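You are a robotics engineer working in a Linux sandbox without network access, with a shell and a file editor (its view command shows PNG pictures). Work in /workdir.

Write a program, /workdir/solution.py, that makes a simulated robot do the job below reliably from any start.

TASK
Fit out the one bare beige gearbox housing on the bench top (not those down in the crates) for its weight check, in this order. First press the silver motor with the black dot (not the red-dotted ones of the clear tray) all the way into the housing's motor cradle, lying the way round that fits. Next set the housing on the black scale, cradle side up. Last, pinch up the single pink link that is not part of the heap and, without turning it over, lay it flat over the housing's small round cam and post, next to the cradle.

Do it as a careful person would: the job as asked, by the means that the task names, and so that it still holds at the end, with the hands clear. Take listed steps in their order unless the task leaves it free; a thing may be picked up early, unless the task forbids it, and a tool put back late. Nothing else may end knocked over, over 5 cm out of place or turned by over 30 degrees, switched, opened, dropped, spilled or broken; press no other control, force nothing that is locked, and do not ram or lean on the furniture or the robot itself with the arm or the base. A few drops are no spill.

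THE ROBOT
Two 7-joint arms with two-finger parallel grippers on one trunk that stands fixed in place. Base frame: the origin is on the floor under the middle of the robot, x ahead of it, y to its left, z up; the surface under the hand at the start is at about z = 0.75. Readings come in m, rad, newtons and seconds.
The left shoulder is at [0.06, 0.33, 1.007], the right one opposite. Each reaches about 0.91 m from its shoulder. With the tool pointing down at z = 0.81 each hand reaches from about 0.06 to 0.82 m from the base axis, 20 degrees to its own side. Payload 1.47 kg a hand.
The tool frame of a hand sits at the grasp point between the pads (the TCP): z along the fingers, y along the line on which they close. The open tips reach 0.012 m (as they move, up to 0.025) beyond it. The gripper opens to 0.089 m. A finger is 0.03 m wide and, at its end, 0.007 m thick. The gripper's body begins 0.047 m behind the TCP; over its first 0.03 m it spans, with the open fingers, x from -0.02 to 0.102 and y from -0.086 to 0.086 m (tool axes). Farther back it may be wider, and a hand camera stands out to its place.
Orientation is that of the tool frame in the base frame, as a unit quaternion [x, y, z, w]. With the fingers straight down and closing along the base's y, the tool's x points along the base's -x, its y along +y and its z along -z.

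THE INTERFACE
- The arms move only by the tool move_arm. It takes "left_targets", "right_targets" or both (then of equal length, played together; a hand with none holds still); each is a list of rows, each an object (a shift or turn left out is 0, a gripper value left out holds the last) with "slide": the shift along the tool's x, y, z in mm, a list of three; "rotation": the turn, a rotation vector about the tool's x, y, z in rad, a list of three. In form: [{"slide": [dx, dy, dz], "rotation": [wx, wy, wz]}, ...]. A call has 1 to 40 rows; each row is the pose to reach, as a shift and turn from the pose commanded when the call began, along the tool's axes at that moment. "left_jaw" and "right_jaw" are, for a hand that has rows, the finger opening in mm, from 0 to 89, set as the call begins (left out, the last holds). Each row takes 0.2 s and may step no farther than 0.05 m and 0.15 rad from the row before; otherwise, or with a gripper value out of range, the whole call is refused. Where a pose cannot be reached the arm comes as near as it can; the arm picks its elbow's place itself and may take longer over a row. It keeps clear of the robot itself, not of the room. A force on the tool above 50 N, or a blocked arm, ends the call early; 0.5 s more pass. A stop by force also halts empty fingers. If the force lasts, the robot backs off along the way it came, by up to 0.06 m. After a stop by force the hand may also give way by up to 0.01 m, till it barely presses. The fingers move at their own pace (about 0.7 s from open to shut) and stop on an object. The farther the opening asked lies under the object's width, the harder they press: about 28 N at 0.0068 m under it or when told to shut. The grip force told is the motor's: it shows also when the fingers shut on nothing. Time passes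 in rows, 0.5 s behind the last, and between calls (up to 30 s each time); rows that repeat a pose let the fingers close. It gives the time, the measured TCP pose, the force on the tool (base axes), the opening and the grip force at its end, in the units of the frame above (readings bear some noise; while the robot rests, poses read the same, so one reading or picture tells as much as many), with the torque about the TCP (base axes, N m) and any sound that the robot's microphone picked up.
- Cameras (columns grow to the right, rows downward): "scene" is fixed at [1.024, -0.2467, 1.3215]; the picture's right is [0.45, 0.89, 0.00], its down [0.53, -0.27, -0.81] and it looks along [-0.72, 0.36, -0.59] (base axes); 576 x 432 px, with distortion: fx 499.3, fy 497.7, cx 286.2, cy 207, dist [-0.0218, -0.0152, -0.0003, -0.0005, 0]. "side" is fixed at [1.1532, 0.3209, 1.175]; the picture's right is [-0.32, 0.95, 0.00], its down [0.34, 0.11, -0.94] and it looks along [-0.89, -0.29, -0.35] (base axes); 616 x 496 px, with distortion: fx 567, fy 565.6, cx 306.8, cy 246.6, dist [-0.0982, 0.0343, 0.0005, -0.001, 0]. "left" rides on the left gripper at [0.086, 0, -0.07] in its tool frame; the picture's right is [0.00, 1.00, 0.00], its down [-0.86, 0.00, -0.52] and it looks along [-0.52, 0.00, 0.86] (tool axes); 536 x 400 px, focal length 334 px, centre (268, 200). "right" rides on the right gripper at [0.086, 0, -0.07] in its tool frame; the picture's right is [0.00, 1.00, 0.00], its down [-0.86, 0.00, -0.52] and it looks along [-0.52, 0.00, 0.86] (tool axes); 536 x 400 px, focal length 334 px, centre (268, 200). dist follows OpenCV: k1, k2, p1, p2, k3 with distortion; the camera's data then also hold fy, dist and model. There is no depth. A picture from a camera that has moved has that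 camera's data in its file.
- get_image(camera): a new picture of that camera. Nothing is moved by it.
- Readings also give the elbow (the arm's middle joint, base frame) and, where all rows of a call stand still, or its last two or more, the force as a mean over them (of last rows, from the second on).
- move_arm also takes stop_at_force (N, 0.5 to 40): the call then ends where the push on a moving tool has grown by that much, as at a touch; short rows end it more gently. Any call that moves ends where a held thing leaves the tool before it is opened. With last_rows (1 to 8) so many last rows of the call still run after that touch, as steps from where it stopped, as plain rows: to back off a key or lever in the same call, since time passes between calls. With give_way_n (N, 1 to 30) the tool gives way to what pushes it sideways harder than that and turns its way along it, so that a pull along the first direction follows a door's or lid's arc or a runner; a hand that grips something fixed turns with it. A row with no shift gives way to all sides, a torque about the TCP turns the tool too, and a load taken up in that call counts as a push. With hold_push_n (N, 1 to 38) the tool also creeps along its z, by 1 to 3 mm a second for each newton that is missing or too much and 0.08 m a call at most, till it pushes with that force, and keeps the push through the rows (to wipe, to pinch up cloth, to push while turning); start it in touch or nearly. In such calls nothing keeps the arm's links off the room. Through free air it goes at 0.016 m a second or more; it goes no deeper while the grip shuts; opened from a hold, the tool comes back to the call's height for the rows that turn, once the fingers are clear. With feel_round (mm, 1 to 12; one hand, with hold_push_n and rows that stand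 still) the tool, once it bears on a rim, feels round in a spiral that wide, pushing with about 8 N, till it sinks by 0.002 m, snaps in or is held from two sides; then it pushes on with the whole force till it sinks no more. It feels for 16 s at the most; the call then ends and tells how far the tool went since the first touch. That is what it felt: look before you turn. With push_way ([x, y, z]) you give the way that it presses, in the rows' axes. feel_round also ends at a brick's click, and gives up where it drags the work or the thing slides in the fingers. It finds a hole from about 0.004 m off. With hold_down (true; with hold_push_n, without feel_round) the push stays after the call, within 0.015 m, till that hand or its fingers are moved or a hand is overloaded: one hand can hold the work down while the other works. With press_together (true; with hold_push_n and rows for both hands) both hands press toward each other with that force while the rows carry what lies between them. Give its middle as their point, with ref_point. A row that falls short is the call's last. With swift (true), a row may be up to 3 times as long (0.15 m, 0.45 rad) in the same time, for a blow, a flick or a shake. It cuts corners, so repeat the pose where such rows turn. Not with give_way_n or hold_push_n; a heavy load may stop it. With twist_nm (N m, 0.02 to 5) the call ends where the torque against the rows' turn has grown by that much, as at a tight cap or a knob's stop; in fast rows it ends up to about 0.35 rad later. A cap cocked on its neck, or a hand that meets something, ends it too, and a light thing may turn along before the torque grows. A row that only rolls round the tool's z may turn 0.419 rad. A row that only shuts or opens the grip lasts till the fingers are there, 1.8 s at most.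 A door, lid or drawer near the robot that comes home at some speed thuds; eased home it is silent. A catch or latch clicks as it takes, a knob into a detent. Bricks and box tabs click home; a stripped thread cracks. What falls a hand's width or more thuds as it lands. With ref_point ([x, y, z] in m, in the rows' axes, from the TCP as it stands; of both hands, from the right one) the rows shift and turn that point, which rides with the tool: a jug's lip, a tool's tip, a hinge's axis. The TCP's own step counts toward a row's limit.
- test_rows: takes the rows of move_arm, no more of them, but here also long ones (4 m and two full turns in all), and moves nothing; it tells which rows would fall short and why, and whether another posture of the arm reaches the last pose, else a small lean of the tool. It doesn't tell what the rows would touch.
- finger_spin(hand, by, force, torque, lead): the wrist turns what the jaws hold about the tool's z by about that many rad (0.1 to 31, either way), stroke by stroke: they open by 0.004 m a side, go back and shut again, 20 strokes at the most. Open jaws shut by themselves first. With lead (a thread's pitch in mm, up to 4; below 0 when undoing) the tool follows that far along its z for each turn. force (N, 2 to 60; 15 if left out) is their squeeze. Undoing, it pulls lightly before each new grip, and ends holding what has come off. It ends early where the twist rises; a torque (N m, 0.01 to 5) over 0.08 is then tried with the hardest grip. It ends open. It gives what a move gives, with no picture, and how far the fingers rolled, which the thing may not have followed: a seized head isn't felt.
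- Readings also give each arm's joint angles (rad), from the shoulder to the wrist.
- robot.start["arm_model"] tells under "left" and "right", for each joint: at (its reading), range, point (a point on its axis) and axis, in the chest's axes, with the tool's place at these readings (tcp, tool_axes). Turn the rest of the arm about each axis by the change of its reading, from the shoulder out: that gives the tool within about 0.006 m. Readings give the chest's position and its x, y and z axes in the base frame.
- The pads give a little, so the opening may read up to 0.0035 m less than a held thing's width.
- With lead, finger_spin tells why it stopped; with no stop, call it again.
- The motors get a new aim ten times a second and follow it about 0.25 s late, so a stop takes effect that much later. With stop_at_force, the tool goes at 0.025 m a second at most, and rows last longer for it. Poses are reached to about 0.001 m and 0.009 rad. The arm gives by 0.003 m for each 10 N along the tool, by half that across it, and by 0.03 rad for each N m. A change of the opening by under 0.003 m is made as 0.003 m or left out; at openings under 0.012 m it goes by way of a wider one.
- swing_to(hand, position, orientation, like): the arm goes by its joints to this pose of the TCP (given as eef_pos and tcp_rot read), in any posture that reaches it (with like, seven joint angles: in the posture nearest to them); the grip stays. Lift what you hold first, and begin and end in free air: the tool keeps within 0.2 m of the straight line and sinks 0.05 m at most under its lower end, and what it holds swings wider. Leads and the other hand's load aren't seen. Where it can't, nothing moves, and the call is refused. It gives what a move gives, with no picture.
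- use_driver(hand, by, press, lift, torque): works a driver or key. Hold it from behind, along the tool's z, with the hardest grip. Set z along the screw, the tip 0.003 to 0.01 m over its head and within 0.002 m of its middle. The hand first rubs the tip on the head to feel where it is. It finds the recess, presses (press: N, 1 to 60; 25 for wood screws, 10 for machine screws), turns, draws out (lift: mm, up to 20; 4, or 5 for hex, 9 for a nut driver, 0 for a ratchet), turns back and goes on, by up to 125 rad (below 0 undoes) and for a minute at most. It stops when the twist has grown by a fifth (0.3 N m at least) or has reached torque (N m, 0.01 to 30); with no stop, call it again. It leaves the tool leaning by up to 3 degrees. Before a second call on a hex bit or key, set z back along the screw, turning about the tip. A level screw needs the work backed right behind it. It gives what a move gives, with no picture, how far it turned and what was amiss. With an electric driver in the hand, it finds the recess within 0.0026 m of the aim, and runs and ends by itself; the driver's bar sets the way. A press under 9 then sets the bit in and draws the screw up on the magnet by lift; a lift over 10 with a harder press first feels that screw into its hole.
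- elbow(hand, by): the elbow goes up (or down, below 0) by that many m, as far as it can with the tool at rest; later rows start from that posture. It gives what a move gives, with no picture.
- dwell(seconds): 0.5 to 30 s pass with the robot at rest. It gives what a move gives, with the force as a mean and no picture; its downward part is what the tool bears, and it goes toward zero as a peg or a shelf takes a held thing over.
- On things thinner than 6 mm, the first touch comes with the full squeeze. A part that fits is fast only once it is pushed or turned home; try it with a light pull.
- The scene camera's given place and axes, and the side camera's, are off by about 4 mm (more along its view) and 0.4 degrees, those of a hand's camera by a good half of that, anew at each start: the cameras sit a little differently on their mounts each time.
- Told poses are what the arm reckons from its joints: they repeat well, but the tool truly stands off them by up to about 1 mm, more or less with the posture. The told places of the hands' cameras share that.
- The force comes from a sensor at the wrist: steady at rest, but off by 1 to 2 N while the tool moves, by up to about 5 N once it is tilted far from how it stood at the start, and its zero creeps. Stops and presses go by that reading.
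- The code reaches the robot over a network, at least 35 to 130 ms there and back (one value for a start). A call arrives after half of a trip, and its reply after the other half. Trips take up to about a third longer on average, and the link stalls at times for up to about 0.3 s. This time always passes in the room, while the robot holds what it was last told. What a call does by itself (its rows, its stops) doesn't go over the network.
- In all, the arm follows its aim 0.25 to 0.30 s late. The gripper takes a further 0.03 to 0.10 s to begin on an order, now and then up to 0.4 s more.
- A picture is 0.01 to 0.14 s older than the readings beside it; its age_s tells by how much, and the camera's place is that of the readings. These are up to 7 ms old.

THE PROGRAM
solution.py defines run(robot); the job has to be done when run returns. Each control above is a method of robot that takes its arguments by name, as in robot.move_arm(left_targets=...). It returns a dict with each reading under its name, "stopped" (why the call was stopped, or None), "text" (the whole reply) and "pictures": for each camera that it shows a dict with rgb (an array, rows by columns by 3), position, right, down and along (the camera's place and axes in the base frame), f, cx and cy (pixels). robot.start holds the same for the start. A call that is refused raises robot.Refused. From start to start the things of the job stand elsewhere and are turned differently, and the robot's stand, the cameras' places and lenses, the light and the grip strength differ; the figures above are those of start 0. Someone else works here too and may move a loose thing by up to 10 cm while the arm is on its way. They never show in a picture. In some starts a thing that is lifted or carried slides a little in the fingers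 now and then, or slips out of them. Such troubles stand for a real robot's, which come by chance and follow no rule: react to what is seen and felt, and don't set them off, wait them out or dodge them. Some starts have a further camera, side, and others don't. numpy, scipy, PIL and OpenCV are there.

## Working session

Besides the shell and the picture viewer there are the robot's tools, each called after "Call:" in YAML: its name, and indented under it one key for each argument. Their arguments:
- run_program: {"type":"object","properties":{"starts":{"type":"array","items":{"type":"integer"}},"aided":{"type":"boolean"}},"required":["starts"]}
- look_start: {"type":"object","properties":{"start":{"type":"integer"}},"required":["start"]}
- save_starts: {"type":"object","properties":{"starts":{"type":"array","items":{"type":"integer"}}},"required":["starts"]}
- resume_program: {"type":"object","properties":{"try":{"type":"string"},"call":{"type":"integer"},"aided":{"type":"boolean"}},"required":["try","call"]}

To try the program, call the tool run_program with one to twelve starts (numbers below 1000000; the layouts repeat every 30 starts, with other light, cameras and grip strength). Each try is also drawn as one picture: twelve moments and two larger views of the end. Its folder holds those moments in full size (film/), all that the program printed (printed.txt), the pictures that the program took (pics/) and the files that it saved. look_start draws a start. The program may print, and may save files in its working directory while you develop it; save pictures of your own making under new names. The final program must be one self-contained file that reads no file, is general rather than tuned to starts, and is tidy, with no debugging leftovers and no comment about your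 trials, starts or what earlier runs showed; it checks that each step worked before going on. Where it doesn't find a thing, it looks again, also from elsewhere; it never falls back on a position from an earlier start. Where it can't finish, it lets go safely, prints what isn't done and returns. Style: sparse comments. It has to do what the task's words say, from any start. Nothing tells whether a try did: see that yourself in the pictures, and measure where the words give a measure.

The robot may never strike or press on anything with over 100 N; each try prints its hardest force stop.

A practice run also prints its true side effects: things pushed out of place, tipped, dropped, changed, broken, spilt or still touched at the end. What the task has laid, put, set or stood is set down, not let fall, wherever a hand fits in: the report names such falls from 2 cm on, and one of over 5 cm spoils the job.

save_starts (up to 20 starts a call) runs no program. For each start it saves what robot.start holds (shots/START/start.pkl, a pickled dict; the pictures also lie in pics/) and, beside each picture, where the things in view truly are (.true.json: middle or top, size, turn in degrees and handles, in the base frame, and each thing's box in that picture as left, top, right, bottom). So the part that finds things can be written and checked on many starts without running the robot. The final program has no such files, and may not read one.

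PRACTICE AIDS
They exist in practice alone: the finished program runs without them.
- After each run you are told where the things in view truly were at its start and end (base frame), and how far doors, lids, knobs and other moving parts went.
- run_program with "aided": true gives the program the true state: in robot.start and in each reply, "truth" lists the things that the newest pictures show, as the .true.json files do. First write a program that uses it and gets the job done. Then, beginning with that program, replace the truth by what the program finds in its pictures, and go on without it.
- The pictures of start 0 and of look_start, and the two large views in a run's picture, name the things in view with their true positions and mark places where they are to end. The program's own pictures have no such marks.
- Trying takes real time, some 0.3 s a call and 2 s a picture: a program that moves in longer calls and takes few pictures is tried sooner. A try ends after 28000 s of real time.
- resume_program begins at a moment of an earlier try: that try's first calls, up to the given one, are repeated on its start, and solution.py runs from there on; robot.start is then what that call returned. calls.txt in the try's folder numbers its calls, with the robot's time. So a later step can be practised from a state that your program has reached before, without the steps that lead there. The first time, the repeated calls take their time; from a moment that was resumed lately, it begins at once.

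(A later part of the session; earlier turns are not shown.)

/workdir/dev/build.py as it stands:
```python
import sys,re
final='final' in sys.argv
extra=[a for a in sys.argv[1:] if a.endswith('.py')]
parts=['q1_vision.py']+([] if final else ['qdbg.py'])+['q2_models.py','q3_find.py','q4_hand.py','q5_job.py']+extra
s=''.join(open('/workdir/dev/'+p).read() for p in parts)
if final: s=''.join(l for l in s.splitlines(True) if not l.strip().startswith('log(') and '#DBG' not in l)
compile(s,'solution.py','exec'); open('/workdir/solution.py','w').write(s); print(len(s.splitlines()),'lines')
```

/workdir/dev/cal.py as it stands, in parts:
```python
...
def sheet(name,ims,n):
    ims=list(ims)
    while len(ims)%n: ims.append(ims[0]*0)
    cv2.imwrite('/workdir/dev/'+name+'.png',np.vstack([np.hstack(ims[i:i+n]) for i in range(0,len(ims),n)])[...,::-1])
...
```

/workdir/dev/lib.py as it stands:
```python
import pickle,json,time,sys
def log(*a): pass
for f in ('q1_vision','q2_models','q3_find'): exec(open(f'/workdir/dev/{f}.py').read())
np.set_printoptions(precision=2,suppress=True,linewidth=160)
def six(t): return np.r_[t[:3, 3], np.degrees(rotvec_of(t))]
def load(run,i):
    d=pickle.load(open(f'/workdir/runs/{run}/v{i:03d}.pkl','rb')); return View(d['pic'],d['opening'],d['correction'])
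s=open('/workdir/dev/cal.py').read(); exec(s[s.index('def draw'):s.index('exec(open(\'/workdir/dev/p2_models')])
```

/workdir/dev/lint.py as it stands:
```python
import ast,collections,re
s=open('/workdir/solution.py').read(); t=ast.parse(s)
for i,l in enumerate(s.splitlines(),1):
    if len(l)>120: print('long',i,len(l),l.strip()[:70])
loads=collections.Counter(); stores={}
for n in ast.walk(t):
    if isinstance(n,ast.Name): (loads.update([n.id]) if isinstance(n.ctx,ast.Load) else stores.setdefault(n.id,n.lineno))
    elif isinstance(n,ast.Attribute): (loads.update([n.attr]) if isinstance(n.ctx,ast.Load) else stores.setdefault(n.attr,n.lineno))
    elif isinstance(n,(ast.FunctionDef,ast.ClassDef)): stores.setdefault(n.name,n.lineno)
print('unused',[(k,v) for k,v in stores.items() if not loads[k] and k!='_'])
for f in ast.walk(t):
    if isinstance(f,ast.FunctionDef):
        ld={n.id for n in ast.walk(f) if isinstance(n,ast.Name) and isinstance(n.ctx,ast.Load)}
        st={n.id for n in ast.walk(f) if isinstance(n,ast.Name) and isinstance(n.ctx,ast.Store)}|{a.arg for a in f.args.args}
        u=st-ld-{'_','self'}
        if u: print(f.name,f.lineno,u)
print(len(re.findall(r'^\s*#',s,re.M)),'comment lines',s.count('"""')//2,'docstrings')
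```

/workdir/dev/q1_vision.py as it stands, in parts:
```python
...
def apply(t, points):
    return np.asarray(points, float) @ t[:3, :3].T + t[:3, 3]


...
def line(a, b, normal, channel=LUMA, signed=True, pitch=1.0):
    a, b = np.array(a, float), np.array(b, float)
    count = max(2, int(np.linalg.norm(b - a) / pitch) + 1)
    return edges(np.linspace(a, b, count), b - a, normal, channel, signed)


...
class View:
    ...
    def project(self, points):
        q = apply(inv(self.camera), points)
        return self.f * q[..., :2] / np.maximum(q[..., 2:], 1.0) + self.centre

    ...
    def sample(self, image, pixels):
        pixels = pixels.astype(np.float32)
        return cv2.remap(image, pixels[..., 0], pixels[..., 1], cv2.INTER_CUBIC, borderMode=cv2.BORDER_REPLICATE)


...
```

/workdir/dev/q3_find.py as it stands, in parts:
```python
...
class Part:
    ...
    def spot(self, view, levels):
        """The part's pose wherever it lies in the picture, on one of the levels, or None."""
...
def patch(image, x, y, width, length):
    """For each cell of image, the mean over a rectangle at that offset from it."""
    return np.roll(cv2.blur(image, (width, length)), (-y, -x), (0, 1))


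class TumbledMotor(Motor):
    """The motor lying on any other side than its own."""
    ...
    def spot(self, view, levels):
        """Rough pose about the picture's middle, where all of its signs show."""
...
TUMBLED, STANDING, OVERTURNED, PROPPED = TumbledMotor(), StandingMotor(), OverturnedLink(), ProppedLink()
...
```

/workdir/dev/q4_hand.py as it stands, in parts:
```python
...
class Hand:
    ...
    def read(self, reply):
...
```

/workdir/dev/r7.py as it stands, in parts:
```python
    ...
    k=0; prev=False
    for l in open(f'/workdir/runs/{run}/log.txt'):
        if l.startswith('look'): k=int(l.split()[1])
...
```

View /workdir/dev/a.png

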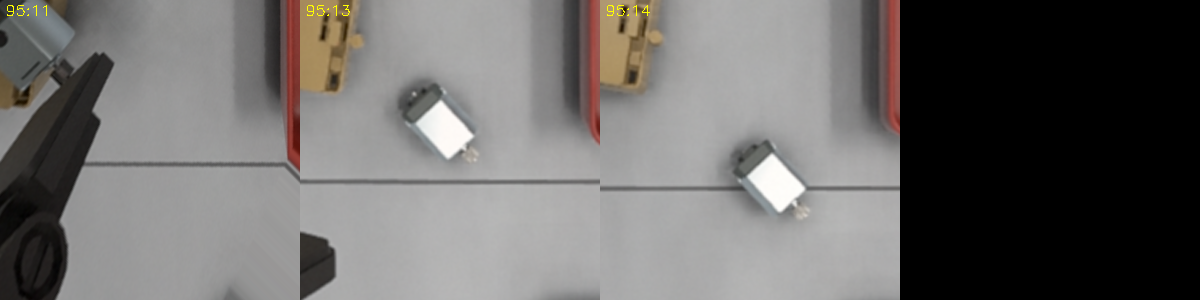

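```bash
cd /workdir/dev; cat > t13.py <<'E'
from lib import *
import glob,re
sets=[]
for d in sorted(glob.glob('/workdir/runs/0[34]*')):
    try: L=open(d+'/log.txt').read().splitlines()
    except: continue
    for l in L:
        if l.startswith('look'): k=int(l.split()[1])
        if l.startswith('RES found TumbledMotor') and '031_' not in d and not ('036_' in d and k>29): sets.append((d.split('/')[-1],k))
out=[]
TumbledMotor.spot.__globals__['log']=lambda *a: out.append(a[1])
class T2(TumbledMotor):
    def signs(self, light, blue, can, busy):
        s=TumbledMotor.signs(self,light,blue,can,busy)
        return s+[(patch(blue,0,-5,13,7)-patch(blue,0,-15,5,5))/0.09]
ims=[]
for r,k in sets:
    v=load(r,k); P=[TUMBLED.spot(v,[0]),T2().spot(v,[0])]
    c=P[0] if P[0] is not None else P[1]
    if c is None: continue
    x,y=c[:2,3]; h=25; n=170
    g=np.stack(np.meshgrid(x+np.linspace(-h,h,n),y-np.linspace(-h,h,n),762),-1)[:,:,0]
    im=(255*(v.sample(v.rgb,v.project(g)).clip(0,255)/255)**.8).astype(np.uint8)
    for p,col in zip(P,((255,0,0),(0,200,0))):
        if p is None: continue
        e=apply(p,[(0,18,0),(0,-18,0)]); q=np.c_[(e[:,0]-x+h),(y-e[:,1]+h)]*n/2/h
        cv2.line(im,*map(tuple,q.astype(int)),col,1)
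    cv2.putText(im,'%s:%d %.2f %.2f'%(r[9:],k,out[-2][0],out[-1][0]),(3,12),0,.42,(0,0,255),1); ims.append(im)
sheet('a',ims,8)
E
python t13.py
```

```text
(no output)
```

View /workdir/dev/a.png

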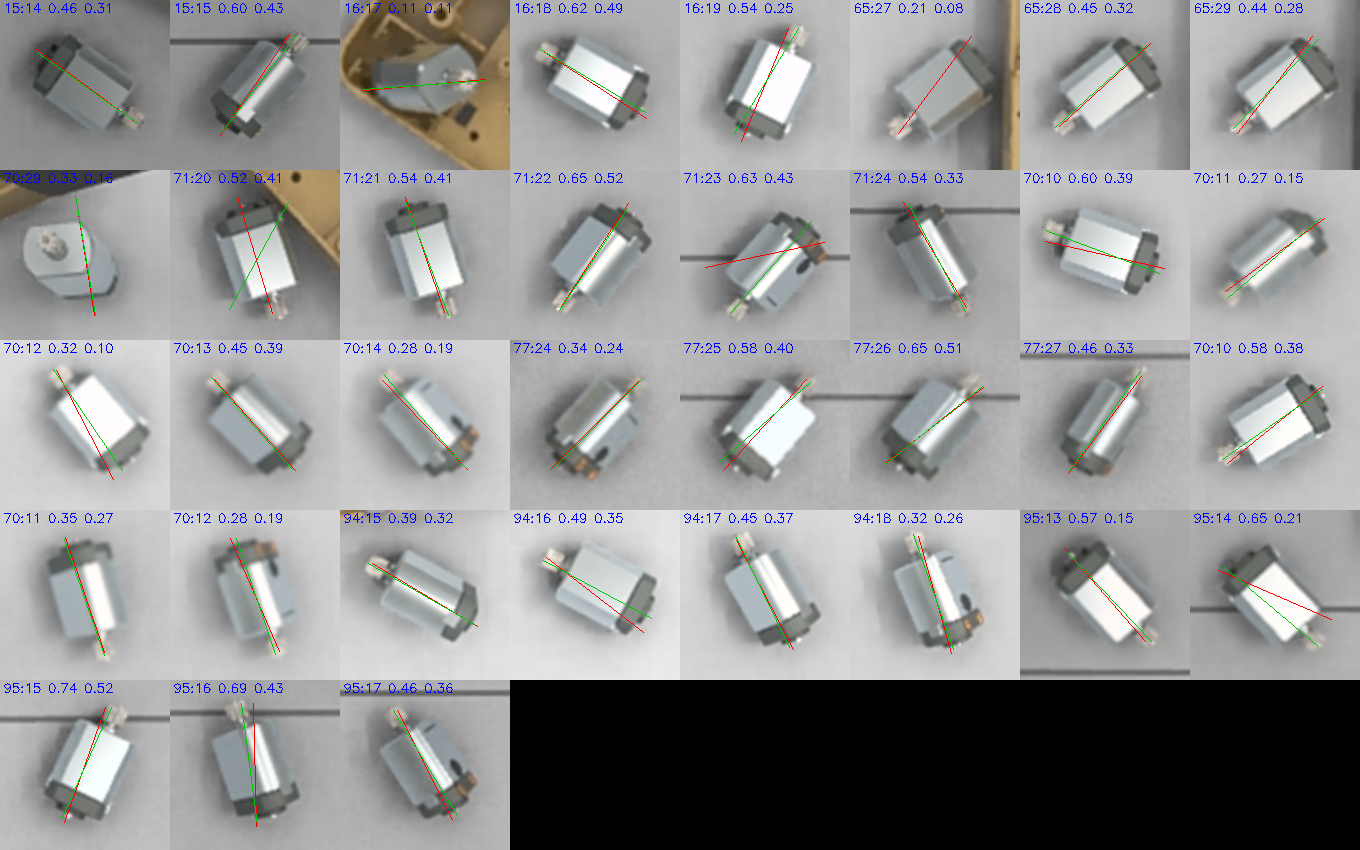

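```bash
cd /workdir/dev; python build.py final; python lint.py; wc -l /workdir/solution.py; sed -n 1,420p /workdir/solution.py
```

```text
1405 lines
unused [('__init__', 139)]
sweep 440 {'score'}
genuine 514 {'view', 'pose'}
spot 566 {'levels'}
signs 596 {'light'}
spot 636 {'levels'}
13 comment lines 70 docstrings
1405 /workdir/solution.py
"""Fit the motor into the gearbox housing, set the housing on the scale and lay the link on it.

Lengths are in mm and poses are 4x4 matrices. Parts are located by fitting edge models of them to
the hand cameras' pictures; each camera is calibrated against its own fingers.
"""
from contextlib import suppress

import cv2
import numpy as np
from scipy.ndimage import maximum_filter1d
from scipy.spatial.transform import Rotation

UP = np.array([0.0, 0.0, 1.0])
LUMA, WARM, PINK, DARK = range(4)
TABLE, PAN = 750.0, 768.0
PRESS, WEIGH, LAY = STEPS = ("press the motor into its cradle", "set the housing on the scale",
                             "lay the link over the cam and post")


def frame(p=(0, 0, 0), rotvec=(0, 0, 0)):
    t = np.eye(4)
    t[:3, :3] = Rotation.from_rotvec(rotvec).as_matrix()
    t[:3, 3] = p
    return t


def flat(x, y, z, yaw):
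    return frame((x, y, z), (0, 0, yaw))


def inv(t):
    out = np.eye(4)
    out[:3, :3] = t[:3, :3].T
    out[:3, 3] = -t[:3, :3].T @ t[:3, 3]
    return out


def apply(t, points):
    return np.asarray(points, float) @ t[:3, :3].T + t[:3, 3]


def rotvec_of(t):
    return Rotation.from_matrix(t[:3, :3]).as_rotvec()


def yaw_of(t):
    return np.arctan2(t[1, 0], t[0, 0])


def tilt_of(t):
    return np.arccos(np.clip(abs(t[2, 2]), 0, 1))


def leans(pose):
    return tilt_of(pose) > 0.08


def wrap(angle):
    return (angle + np.pi) % (2 * np.pi) - np.pi


def unit(v):
    v = np.asarray(v, float)
    return v / (np.linalg.norm(v, axis=-1, keepdims=True) + 1e-12)


def raised(pose, z):
    return frame((0, 0, z)) @ pose


def levelled(pose, z=None):
    return flat(*pose[:2, 3], pose[2, 3] if z is None else z, yaw_of(pose))


def spacing(a, b):
    return np.linalg.norm(a[:2, 3] - b[:2, 3])


DOWN = frame(rotvec=(np.pi, 0, 0))
MOUNT = frame((85.7, 0, -70.5), (0, -0.5436, 0)) @ flat(0, 0, 0, np.pi / 2)


def pointing_down(x, y, z, heading):
    """Tool pose with the fingers down and the camera on the side that heading points to."""
    return flat(x, y, z, heading) @ DOWN


def overhead(x, y, height):
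    """Tool pose at which the hand's camera looks straight down from that height over the table."""
    return flat(x, y, TABLE + height, -np.pi / 2) @ DOWN @ inv(MOUNT)


def tip_reach(opening):
    """How far the finger tips stand beyond the TCP; they swing on 55 mm links."""
    return np.sqrt(55.0 ** 2 - (opening / 2 - 9.3) ** 2) - 29.6


# ---------------------------------------------------------------- edge models

def edges(points, tangents, normals, channel, signed=True):
    """Rows of point, tangent, the way in which the channel rises, channel, sign known, foot height."""
    rows = np.zeros((len(points), 12))
    rows[:, :3], rows[:, 3:6], rows[:, 6:9] = points, unit(tangents), unit(normals)
    rows[:, 9], rows[:, 10], rows[:, 11] = channel, signed, np.nan
    return rows


def line(a, b, normal, channel=LUMA, signed=True, pitch=1.0):
    a, b = np.array(a, float), np.array(b, float)
    count = max(2, int(np.linalg.norm(b - a) / pitch) + 1)
    return edges(np.linspace(a, b, count), b - a, normal, channel, signed)


def x_edge(x, y0, y1, z, side, **options):
    return line((x, y0, z), (x, y1, z), (side, 0, 0), **options)


def y_edge(y, x0, x1, z, side, **options):
    return line((x0, y, z), (x1, y, z), (0, side, 0), **options)


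def arc(x, y, z, r, side, start=0, end=360, channel=LUMA, signed=True, pitch=0.6):
    count = max(4, int(np.radians(end - start) * r / pitch))
    a = np.radians(start + (np.arange(count) + 0.5) * (end - start) / count)
    out = np.stack([np.cos(a), np.sin(a), 0 * a], -1)
    return edges((x, y, z) + r * out, np.cross(UP, out), side * out, channel, signed)


def outline(rows, channel, foot=0.0):
    """Make top edges of upright walls into a silhouette, seen at the foot where they face the camera."""
    rows = np.vstack(rows)
    rows[:, 9], rows[:, 11] = channel, foot
    return rows


class Model:
    """Edges of a part and its height map, which tells the edges that are hidden."""

    def __init__(self, rows, height=None):
        self.rows = np.vstack(rows)
        self.height = height

    def mirrored(self):
        return Model([self.rows * (1, -1, 1, 1, -1, 1, 1, -1, 1, 1, 1, 1)], lambda x, y: self.height(x, -y))

    def seen_from(self, eye):
        rows = self.rows.copy()
        sil = ~np.isnan(rows[:, 11])
        facing = sil & (np.sum((eye - rows[:, :3]) * rows[:, 6:9], 1) < 0)
        rows[facing, 2] = rows[facing, 11]
        if self.height is None:
            return rows
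        start = rows[:, :3] - 0.5 * sil[:, None] * rows[:, 6:9]
        ray = eye - start
        ray /= np.maximum(ray[:, 2:], 1e-3)
        rise = np.arange(-19.0, 19.0, 0.4)
        path = start[:, None] + rise[None, :, None] * ray[:, None]
        inside = (self.height(path[..., 0], path[..., 1]) > path[..., 2] + 0.15) & (path[..., 2] > 0)
        return rows[~(inside & (sil[:, None] | (rise > 0.7))).any(1)]


def height_map(shapes, half=70.0, cell=0.2):
    """shapes are (mask function, height) pairs; later ones overwrite earlier ones."""
    x, y = np.meshgrid(*[np.arange(-half, half, cell)] * 2)
    grid = np.zeros(x.shape, np.float32)
    for mask, z in shapes:
        grid[mask(x, y)] = z

    def height(px, py):
        col, row = (np.clip(np.round((v + half) / cell), 0, len(grid) - 1).astype(int) for v in (px, py))
        return grid[row, col]
    return height


def box(x0, x1, y0, y1, r=0.0):
    return lambda x, y: np.hypot(x - np.clip(x, x0 + r, x1 - r), y - np.clip(y, y0 + r, y1 - r)) <= r


def disc(cx, cy, r):
    return lambda x, y: np.hypot(x - cx, y - cy) <= r


# ---------------------------------------------------------------- pictures

class View:
    """A hand camera's picture, with the poses of the camera and the tool when it was taken."""

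    def __init__(self, picture, opening, correction=np.eye(4)):
        told = np.eye(4)
        axes = np.array([picture[k] for k in ("right", "down", "along")], float).T
        told[:3, :3] = Rotation.from_matrix(axes).as_matrix()
        told[:3, 3] = 1000 * np.asarray(picture["position"])
        self.tool = told @ inv(MOUNT)
        self.camera = told @ correction
        self.opening = opening
        self.f = picture["f"]
        self.centre = np.array([picture["cx"], picture["cy"]]) - 0.5
        rgb = cv2.GaussianBlur(np.asarray(picture["rgb"], np.float32), (0, 0), 0.5)
        self.size = np.array(rgb.shape[1::-1])
        self.rgb = rgb * self.white_balance(rgb)
        r, g, b = np.moveaxis(self.rgb, -1, 0)
        luma = (r + g + b) / 3
        self.channels = [np.ascontiguousarray(c, np.float32) for c in (luma, r - b, r + b - 2 * g, -luma)]
        self.fingers = self.finger_mask()

    @staticmethod
    def white_balance(rgb):
        pixels = rgb[::4, ::4].reshape(-1, 3)
        top = pixels.max(1)
        pale = pixels[(top - pixels.min(1) < 0.28 * top) & (top > 70) & (top < 250)]
        if len(pale) < 300:
            return np.ones(3, np.float32)
        tint = np.median(pale / pale.mean(1, keepdims=True), 0)
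        return (1 / tint).astype(np.float32)

    def project(self, points):
        q = apply(inv(self.camera), points)
        return self.f * q[..., :2] / np.maximum(q[..., 2:], 1.0) + self.centre

    def ground(self, pixels, z):
        """Where the rays through pixels meet the level z."""
        pixels = np.asarray(pixels, float)
        rays = np.concatenate([(pixels - self.centre) / self.f, np.ones_like(pixels[..., :1])], -1)
        rays = rays @ self.camera[:3, :3].T
        return self.camera[:3, 3] + rays * (z - self.camera[2, 3]) / np.minimum(rays[..., 2:], -1e-3)

    def hull_mask(self, solids, grow=2):
        mask = np.zeros(self.size[::-1], np.uint8)
        for corners in solids:
            pixels = np.clip(self.project(corners), -3000, 3000).astype(np.float32)
            cv2.fillConvexPoly(mask, np.round(cv2.convexHull(pixels)).astype(np.int32), 1)
        return cv2.dilate(mask, np.ones((2 * grow + 1,) * 2, np.uint8)) > 0

    def finger_mask(self):
        y, z = self.opening / 2, tip_reach(self.opening)
        blocks = [(15, y + 2, y + 7, z, z - 40), (14, y, y + 2, z - 1, z - 40), (9, y + 2, y + 15, z - 10, z - 45)]
        solids = [corners_of(-x, x, s * y0, s * y1, z1, z0) for x, y0, y1, z0, z1 in blocks for s in (-1, 1)]
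        for s in (-1, 1):
            knuckle = corners_of(-20, 20, s * (y + 1), s * (y + 21), z - 45, z - 31)
            solids.append(np.vstack([knuckle, corners_of(-20, 20, s * 12, s * 50, -50, -48)]))
        solids.append(corners_of(-30, 30, -60, 60, -60, -42))
        return self.hull_mask([apply(self.tool, s) for s in solids], grow=1)

    def covered(self, mask, pixels):
        inside = np.all((pixels > 2) & (pixels < self.size - 3), -1)
        cols, rows = np.moveaxis(np.clip(np.round(pixels), 0, self.size - 1).astype(int), -1, 0)
        return ~inside | mask[rows, cols]

    def sample(self, image, pixels):
        pixels = pixels.astype(np.float32)
        return cv2.remap(image, pixels[..., 0], pixels[..., 1], cv2.INTER_CUBIC, borderMode=cv2.BORDER_REPLICATE)


def corners_of(x0, x1, y0, y1, z0, z1):
    return np.array([(x, y, z) for x in (x0, x1) for y in (y0, y1) for z in (z0, z1)], float)


def project_edges(view, rows, pose):
    """Pixels of model edge points, with the picture directions along and across the edges."""
    points = apply(pose, rows[:, :3])
    pixels = view.project(points)
    along = unit(view.project(points + 0.2 * rows[:, 3:6] @ pose[:3, :3].T) - pixels)
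    side = view.project(points + 0.2 * rows[:, 6:9] @ pose[:3, :3].T) - pixels
    across = along[:, ::-1] * (1, -1)
    return pixels, along, across * np.sign(np.sum(across * side, 1) + 1e-12)[:, None]


def match_edges(view, rows, pose, reach, mask):
    """For each model edge point, the nearest strong picture edge across it, within reach pixels."""
    pixels, along, across = project_edges(view, rows, pose)
    keep = ~view.covered(mask, pixels)
    rows, pixels, along, across = rows[keep], pixels[keep], along[keep], across[keep]
    if not len(rows):
        return rows, pixels, across, np.zeros(0)
    steps = np.arange(-reach - 1, reach + 1.01, 0.25)
    probe = pixels[:, None] + steps[None, :, None] * across[:, None]
    profile = np.zeros(probe.shape[:2], np.float32)
    for channel in np.unique(rows[:, 9]).astype(int):
        own = rows[:, 9] == channel
        profile[own] = sum(view.sample(view.channels[channel], probe[own] + k * along[own, None])
                           for k in (-0.6, 0.6)) / 2
    level = view.sample(view.channels[LUMA], probe).mean(1, keepdims=True) + 25
    slope = (profile[:, 4:] - profile[:, :-4]) / level
    slope = np.where(rows[:, 10:11] > 0, slope, np.abs(slope))
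    left, mid, right = slope[:, :-2], slope[:, 1:-1], slope[:, 2:]
    steps = steps[3:-3]
    peak = (mid >= left) & (mid > right) & ~view.covered(mask, probe[:, 3:-3])
    merit = np.where(peak, mid, 0).clip(0) * np.exp(-0.5 * (steps / (0.8 * reach)) ** 2)
    pick = (np.arange(len(rows)), merit.argmax(1))
    bend = np.minimum(left[pick] - 2 * mid[pick] + right[pick], -1e-9)
    offset = steps[pick[1]] + 0.25 * np.clip(0.5 * (left[pick] - right[pick]) / bend, -1, 1)
    weight = np.where(merit[pick] > 0, np.clip((mid[pick] - 0.03) / 0.1, 0, 1), 0)
    return rows, pixels + offset[:, None] * across, across, weight


def fit_pose(sights, start, slack, reaches=(5, 3, 2, 1.5, 1.5), prior=None):
    """Fit a pose to (view, model, mask) sights. slack bounds its shift and turn from prior, in its own axes.

    Returns the pose and the share of the visible model edges that the pictures bear out.
    """
    pose = start.copy()
    prior = start if prior is None else prior
    stiffness = np.diag(1 / np.square(slack))
    share = 0.0
    for reach in reaches:
        matches = []
        for view, model, mask in sights:
            rows = model.seen_from(apply(inv(pose), view.camera[:3, 3]))
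            matches.append((view, *match_edges(view, rows, pose, reach, mask)))
        if sum(len(m[1]) for m in matches) < 12:
            return pose, 0.0
        for scale in np.geomspace(reach, max(0.3, reach / 5), 5):
            away = inv(prior) @ pose
            lhs, rhs = stiffness.copy(), stiffness @ np.r_[away[:3, 3], rotvec_of(away)]
            agreed = []
            for view, rows, found, across, weight in matches:
                to_camera = inv(view.camera) @ pose
                q = apply(to_camera, rows[:, :3])
                error = np.sum((view.f * q[:, :2] / q[:, 2:] + view.centre - found) * across, 1)
                pull = np.c_[across, -np.sum(across * q[:, :2], 1) / q[:, 2]] * view.f / q[:, 2:]
                pull = pull @ to_camera[:3, :3]
                jacobian = np.c_[pull, np.cross(rows[:, :3], pull)]
                w = weight / (1 + (error / scale) ** 2) ** 2 / 0.6 ** 2
                lhs += jacobian.T @ (w[:, None] * jacobian)
                rhs += jacobian.T @ (w * error)
                agreed.append(np.minimum(1, 2 * weight) * (np.abs(error) < 0.7))
            step = -np.linalg.solve(lhs, rhs)
            pose = pose @ frame(step[:3], step[3:])
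            share = np.concatenate(agreed).mean()
    return pose, share


# ---------------------------------------------------------------- the parts

def finger_model(opening):
    y, z = opening / 2, tip_reach(opening)
    rows = []
    for s in (-1, 1):
        rows += [line((16.2, s * (y + 2.8), z - 3.3), (16.2, s * (y + 6.2), z - 3.3), UP, pitch=0.3),
                 line((16.2, s * (y + 6.88), z - 4.3), (16.2, s * (y + 6.88), z - 14), (0, s, 0)),
                 line((11, s * (y - 0.03), z - 2.07), (-11, s * (y - 0.03), z - 2.07), (0, -s, 0), pitch=1.5),
                 line((-14.2, s * (y - 0.03), z - 8), (-14.2, s * (y - 0.03), z - 28), (0, -s, 0), pitch=1.5)]
        if opening < 50:
            rows.append(line((7.9, s * (y + 10), z - 12), (7.9, s * (y + 12.5), z - 12), UP, pitch=0.3))
    return Model(rows)


def slot(cx, cy, r, half=1.24, angle=0.869):
    dx, dy = half * np.cos(angle), half * np.sin(angle)

    def mask(x, y):
        k = np.clip(((x - cx) * dx + (y - cy) * dy) / half ** 2, -1, 1)
        return np.hypot(x - cx - k * dx, y - cy - k * dy) <= r
    return mask


# Housing: origin at its foot, y towards the cradle end. Link: x from the small ring to the oval one.
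# Motor: origin under its middle, y towards the end cap. Scale: under the pan, x towards the display.
HOUSING_HEIGHT = height_map([
    (box(-29.2, 22.6, -30, 60, 10), 13.5), (box(-27.8, 21.1, -30, 58.4, 8.6), 2), (box(-27.8, 21.1, -19, 23.7), 9.6),
    (box(-27.8, 21.1, -19, -6.6), 12.3), (box(-29.2, 22.6, -60.5, -18.7), 19.4), (box(-5.3, -4, 24, 54.2), 11.5),
    (disc(3.67, 38.93, 3.6), 19.55), (disc(15.64, 52, 2.5), 14.5), (disc(-24.2, -11.15, 2.3), 14.6),
    (disc(2.75, 15.45, 3.3), 13.8), (disc(2.75, 15.45, 1.9), 18), (disc(18.27, 15.5, 5.5), 14.2),
    (disc(18.27, 15.5, 4.1), 18), (disc(25.4, -38.4, 2.8), 14.8)])
HOUSING_OUTLINE = outline([
    x_edge(-29.24, -17, 49, 13.55, 1, pitch=2), x_edge(-28.97, -58, -21, 18.75, 1, pitch=2),
    x_edge(22.66, 24, 49, 13.55, -1, pitch=2), x_edge(22.66, -17, 8, 13.55, -1, pitch=2),
    y_edge(59.88, -18, 12, 13.55, -1, pitch=2), y_edge(-60.7, -27, 15, 18.75, 1, pitch=2),
    arc(-18.82, 49.46, 13.55, 10.42, -1, 90, 180, pitch=2), arc(12.24, 49.46, 13.55, 10.42, -1, 0, 90, pitch=2)], WARM)
HOUSING_MODEL = Model([
    HOUSING_OUTLINE, arc(18.27, 15.5, 14.23, 5.6, 1, channel=WARM, pitch=0.9),
    arc(17.28, 15.5, 18.29, 1.08, 1, pitch=0.4), arc(2.75, 15.45, 18.01, 0.75, 1, pitch=0.35),
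    arc(2.75, 15.45, 18.01, 1.9, -1), arc(3.67, 38.93, 19.56, 1.96, 1), arc(3.67, 38.93, 19.56, 3.6, -1),
    arc(15.63, 51.99, 14.48, 0.92, 1, pitch=0.5), arc(-24.17, -11.14, 14.67, 0.96, 1, pitch=0.5),
    arc(-20.24, 12.85, 9.57, 1.55, 1), arc(-26.59, -30.65, 19.39, 0.82, 1, pitch=0.5),
    x_edge(-27.82, -14, 48, 13.44, -1, pitch=2), x_edge(21.15, 25, 48, 13.44, 1, pitch=2),
    y_edge(58.39, -18, 12, 13.44, 1, pitch=2), x_edge(-19.89, 17.3, 22.5, 9.64, -1, pitch=0.7),
    x_edge(-12.64, 17.3, 22.5, 9.64, 1, pitch=0.7), y_edge(16.38, -19, -13.5, 9.64, -1, pitch=0.7),
    y_edge(23.66, 6, 14, 9.64, -1), y_edge(6.07, -7, 0.5, 9.64, -1), y_edge(1.66, -7, 0.5, 9.64, 1),
    x_edge(11.97, -39.5, -31, 19.16, -1), x_edge(14.05, -39.5, -31, 19.16, 1)], HOUSING_HEIGHT)

LINK_HEIGHT = height_map([
    (slot(5.2, -0.45, 7.1), 1.3), (box(-8, 0, -2.7, 1.8), 1.6), (slot(5.2, -0.45, 5.8), 1.95),
    (slot(5.2, -0.45, 4.75), 0), (disc(-10.3, -0.47, 3.7), 2.25), (disc(-10.3, -0.47, 2.35), 0),
    (disc(11.32, 6.9, 2.55), 2.5)], half=20, cell=0.1)
LINK_MODEL = Model([
    outline([arc(-10.34, -0.45, 2.69, 3.66, -1, 50, 310)], PINK, 0.08),
    outline([arc(-10.34, -0.45, 2.34, 2.16, 1)], PINK, 0.7),
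    outline([arc(6, 0.46, 2.12, 4.7, 1, -45, 145), arc(4.44, -1.4, 2.12, 4.7, 1, 135, 325)], PINK, 0.48),
    outline([arc(6, 0.46, 1.7, 7.12, -1, -48, 18), arc(6, 0.46, 1.7, 7.12, -1, 85, 148),
             arc(4.44, -1.4, 1.7, 7.12, -1, 205, 328)], PINK, -0.13),
    outline([arc(11.32, 6.99, 2.6, 2.66, -1, -40, 140, pitch=0.5)], PINK),
    outline([y_edge(1.7, -6, -3.5, 2.1, -1, pitch=0.6), y_edge(-2.5, -6, -3.5, 2.1, 1, pitch=0.6)], PINK),
    arc(11.32, 6.99, 2.97, 0.77, 1, pitch=0.5)], LINK_HEIGHT)

MOTOR_MODEL = Model([
    arc(0, 7.38, 15, 2.78, 1, 125, 415, pitch=0.45), y_edge(-6.95, -3.3, 3.3, 15, -1, pitch=0.8),
    y_edge(-6.03, -3.3, 3.3, 15, 1, pitch=0.8), y_edge(-8.68, -5.5, 5.5, 15, 1, signed=False, pitch=1.5),
    *[rows for s in (-1, 1) for rows in (
        x_edge(3.89 * s, -6.6, -6.4, 15, s), y_edge(10.2, 2.5 * s, 6 * s, 14.9, -1, pitch=0.8),
        x_edge(6.69 * s, -8, 9, 15, -s, signed=False, pitch=1.3), y_edge(11.7, 4 * s, 4.8 * s, 15.2, 1, channel=WARM),
        x_edge(3.41 * s, 12.2, 14.6, 15.2, s, channel=WARM, pitch=0.55),
        x_edge(5.4 * s, 12.2, 14.6, 15.2, -s, channel=WARM, pitch=0.55))]])

SCALE_MODEL = Model([
    outline([x_edge(-92, -62, 62, 15.3, 1, pitch=5), x_edge(128.2, -62, 62, 15.3, -1, pitch=5),
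             y_edge(-85, -70, 106, 15.3, 1, pitch=5), y_edge(85, -70, 106, 15.3, -1, pitch=5),
             *[arc(x, y, 15.3, 20.6, -1, a, a + 90, pitch=5) for x, y, a in
               ((107.6, 64.4, 0), (-71.4, 64.4, 90), (-71.4, -64.4, 180), (107.6, -64.4, 270))]], DARK, 3),
    x_edge(91.9, -28, 28, 18, 1, pitch=3), x_edge(116.5, -28, 28, 18, -1, pitch=3),
    y_edge(-30.3, 95, 114, 18, 1, pitch=3), y_edge(30.3, 95, 114, 18, -1, pitch=3)])


# ---------------------------------------------------------------- finding things

ZONE = np.array([(215.0, -430.0), (700.0, 560.0)])
SCALE_BODY, SCALE_PANEL = (-92, 128, -85, 85), (70, 128, -85, 85)


def morph(mask, operation, size):
```

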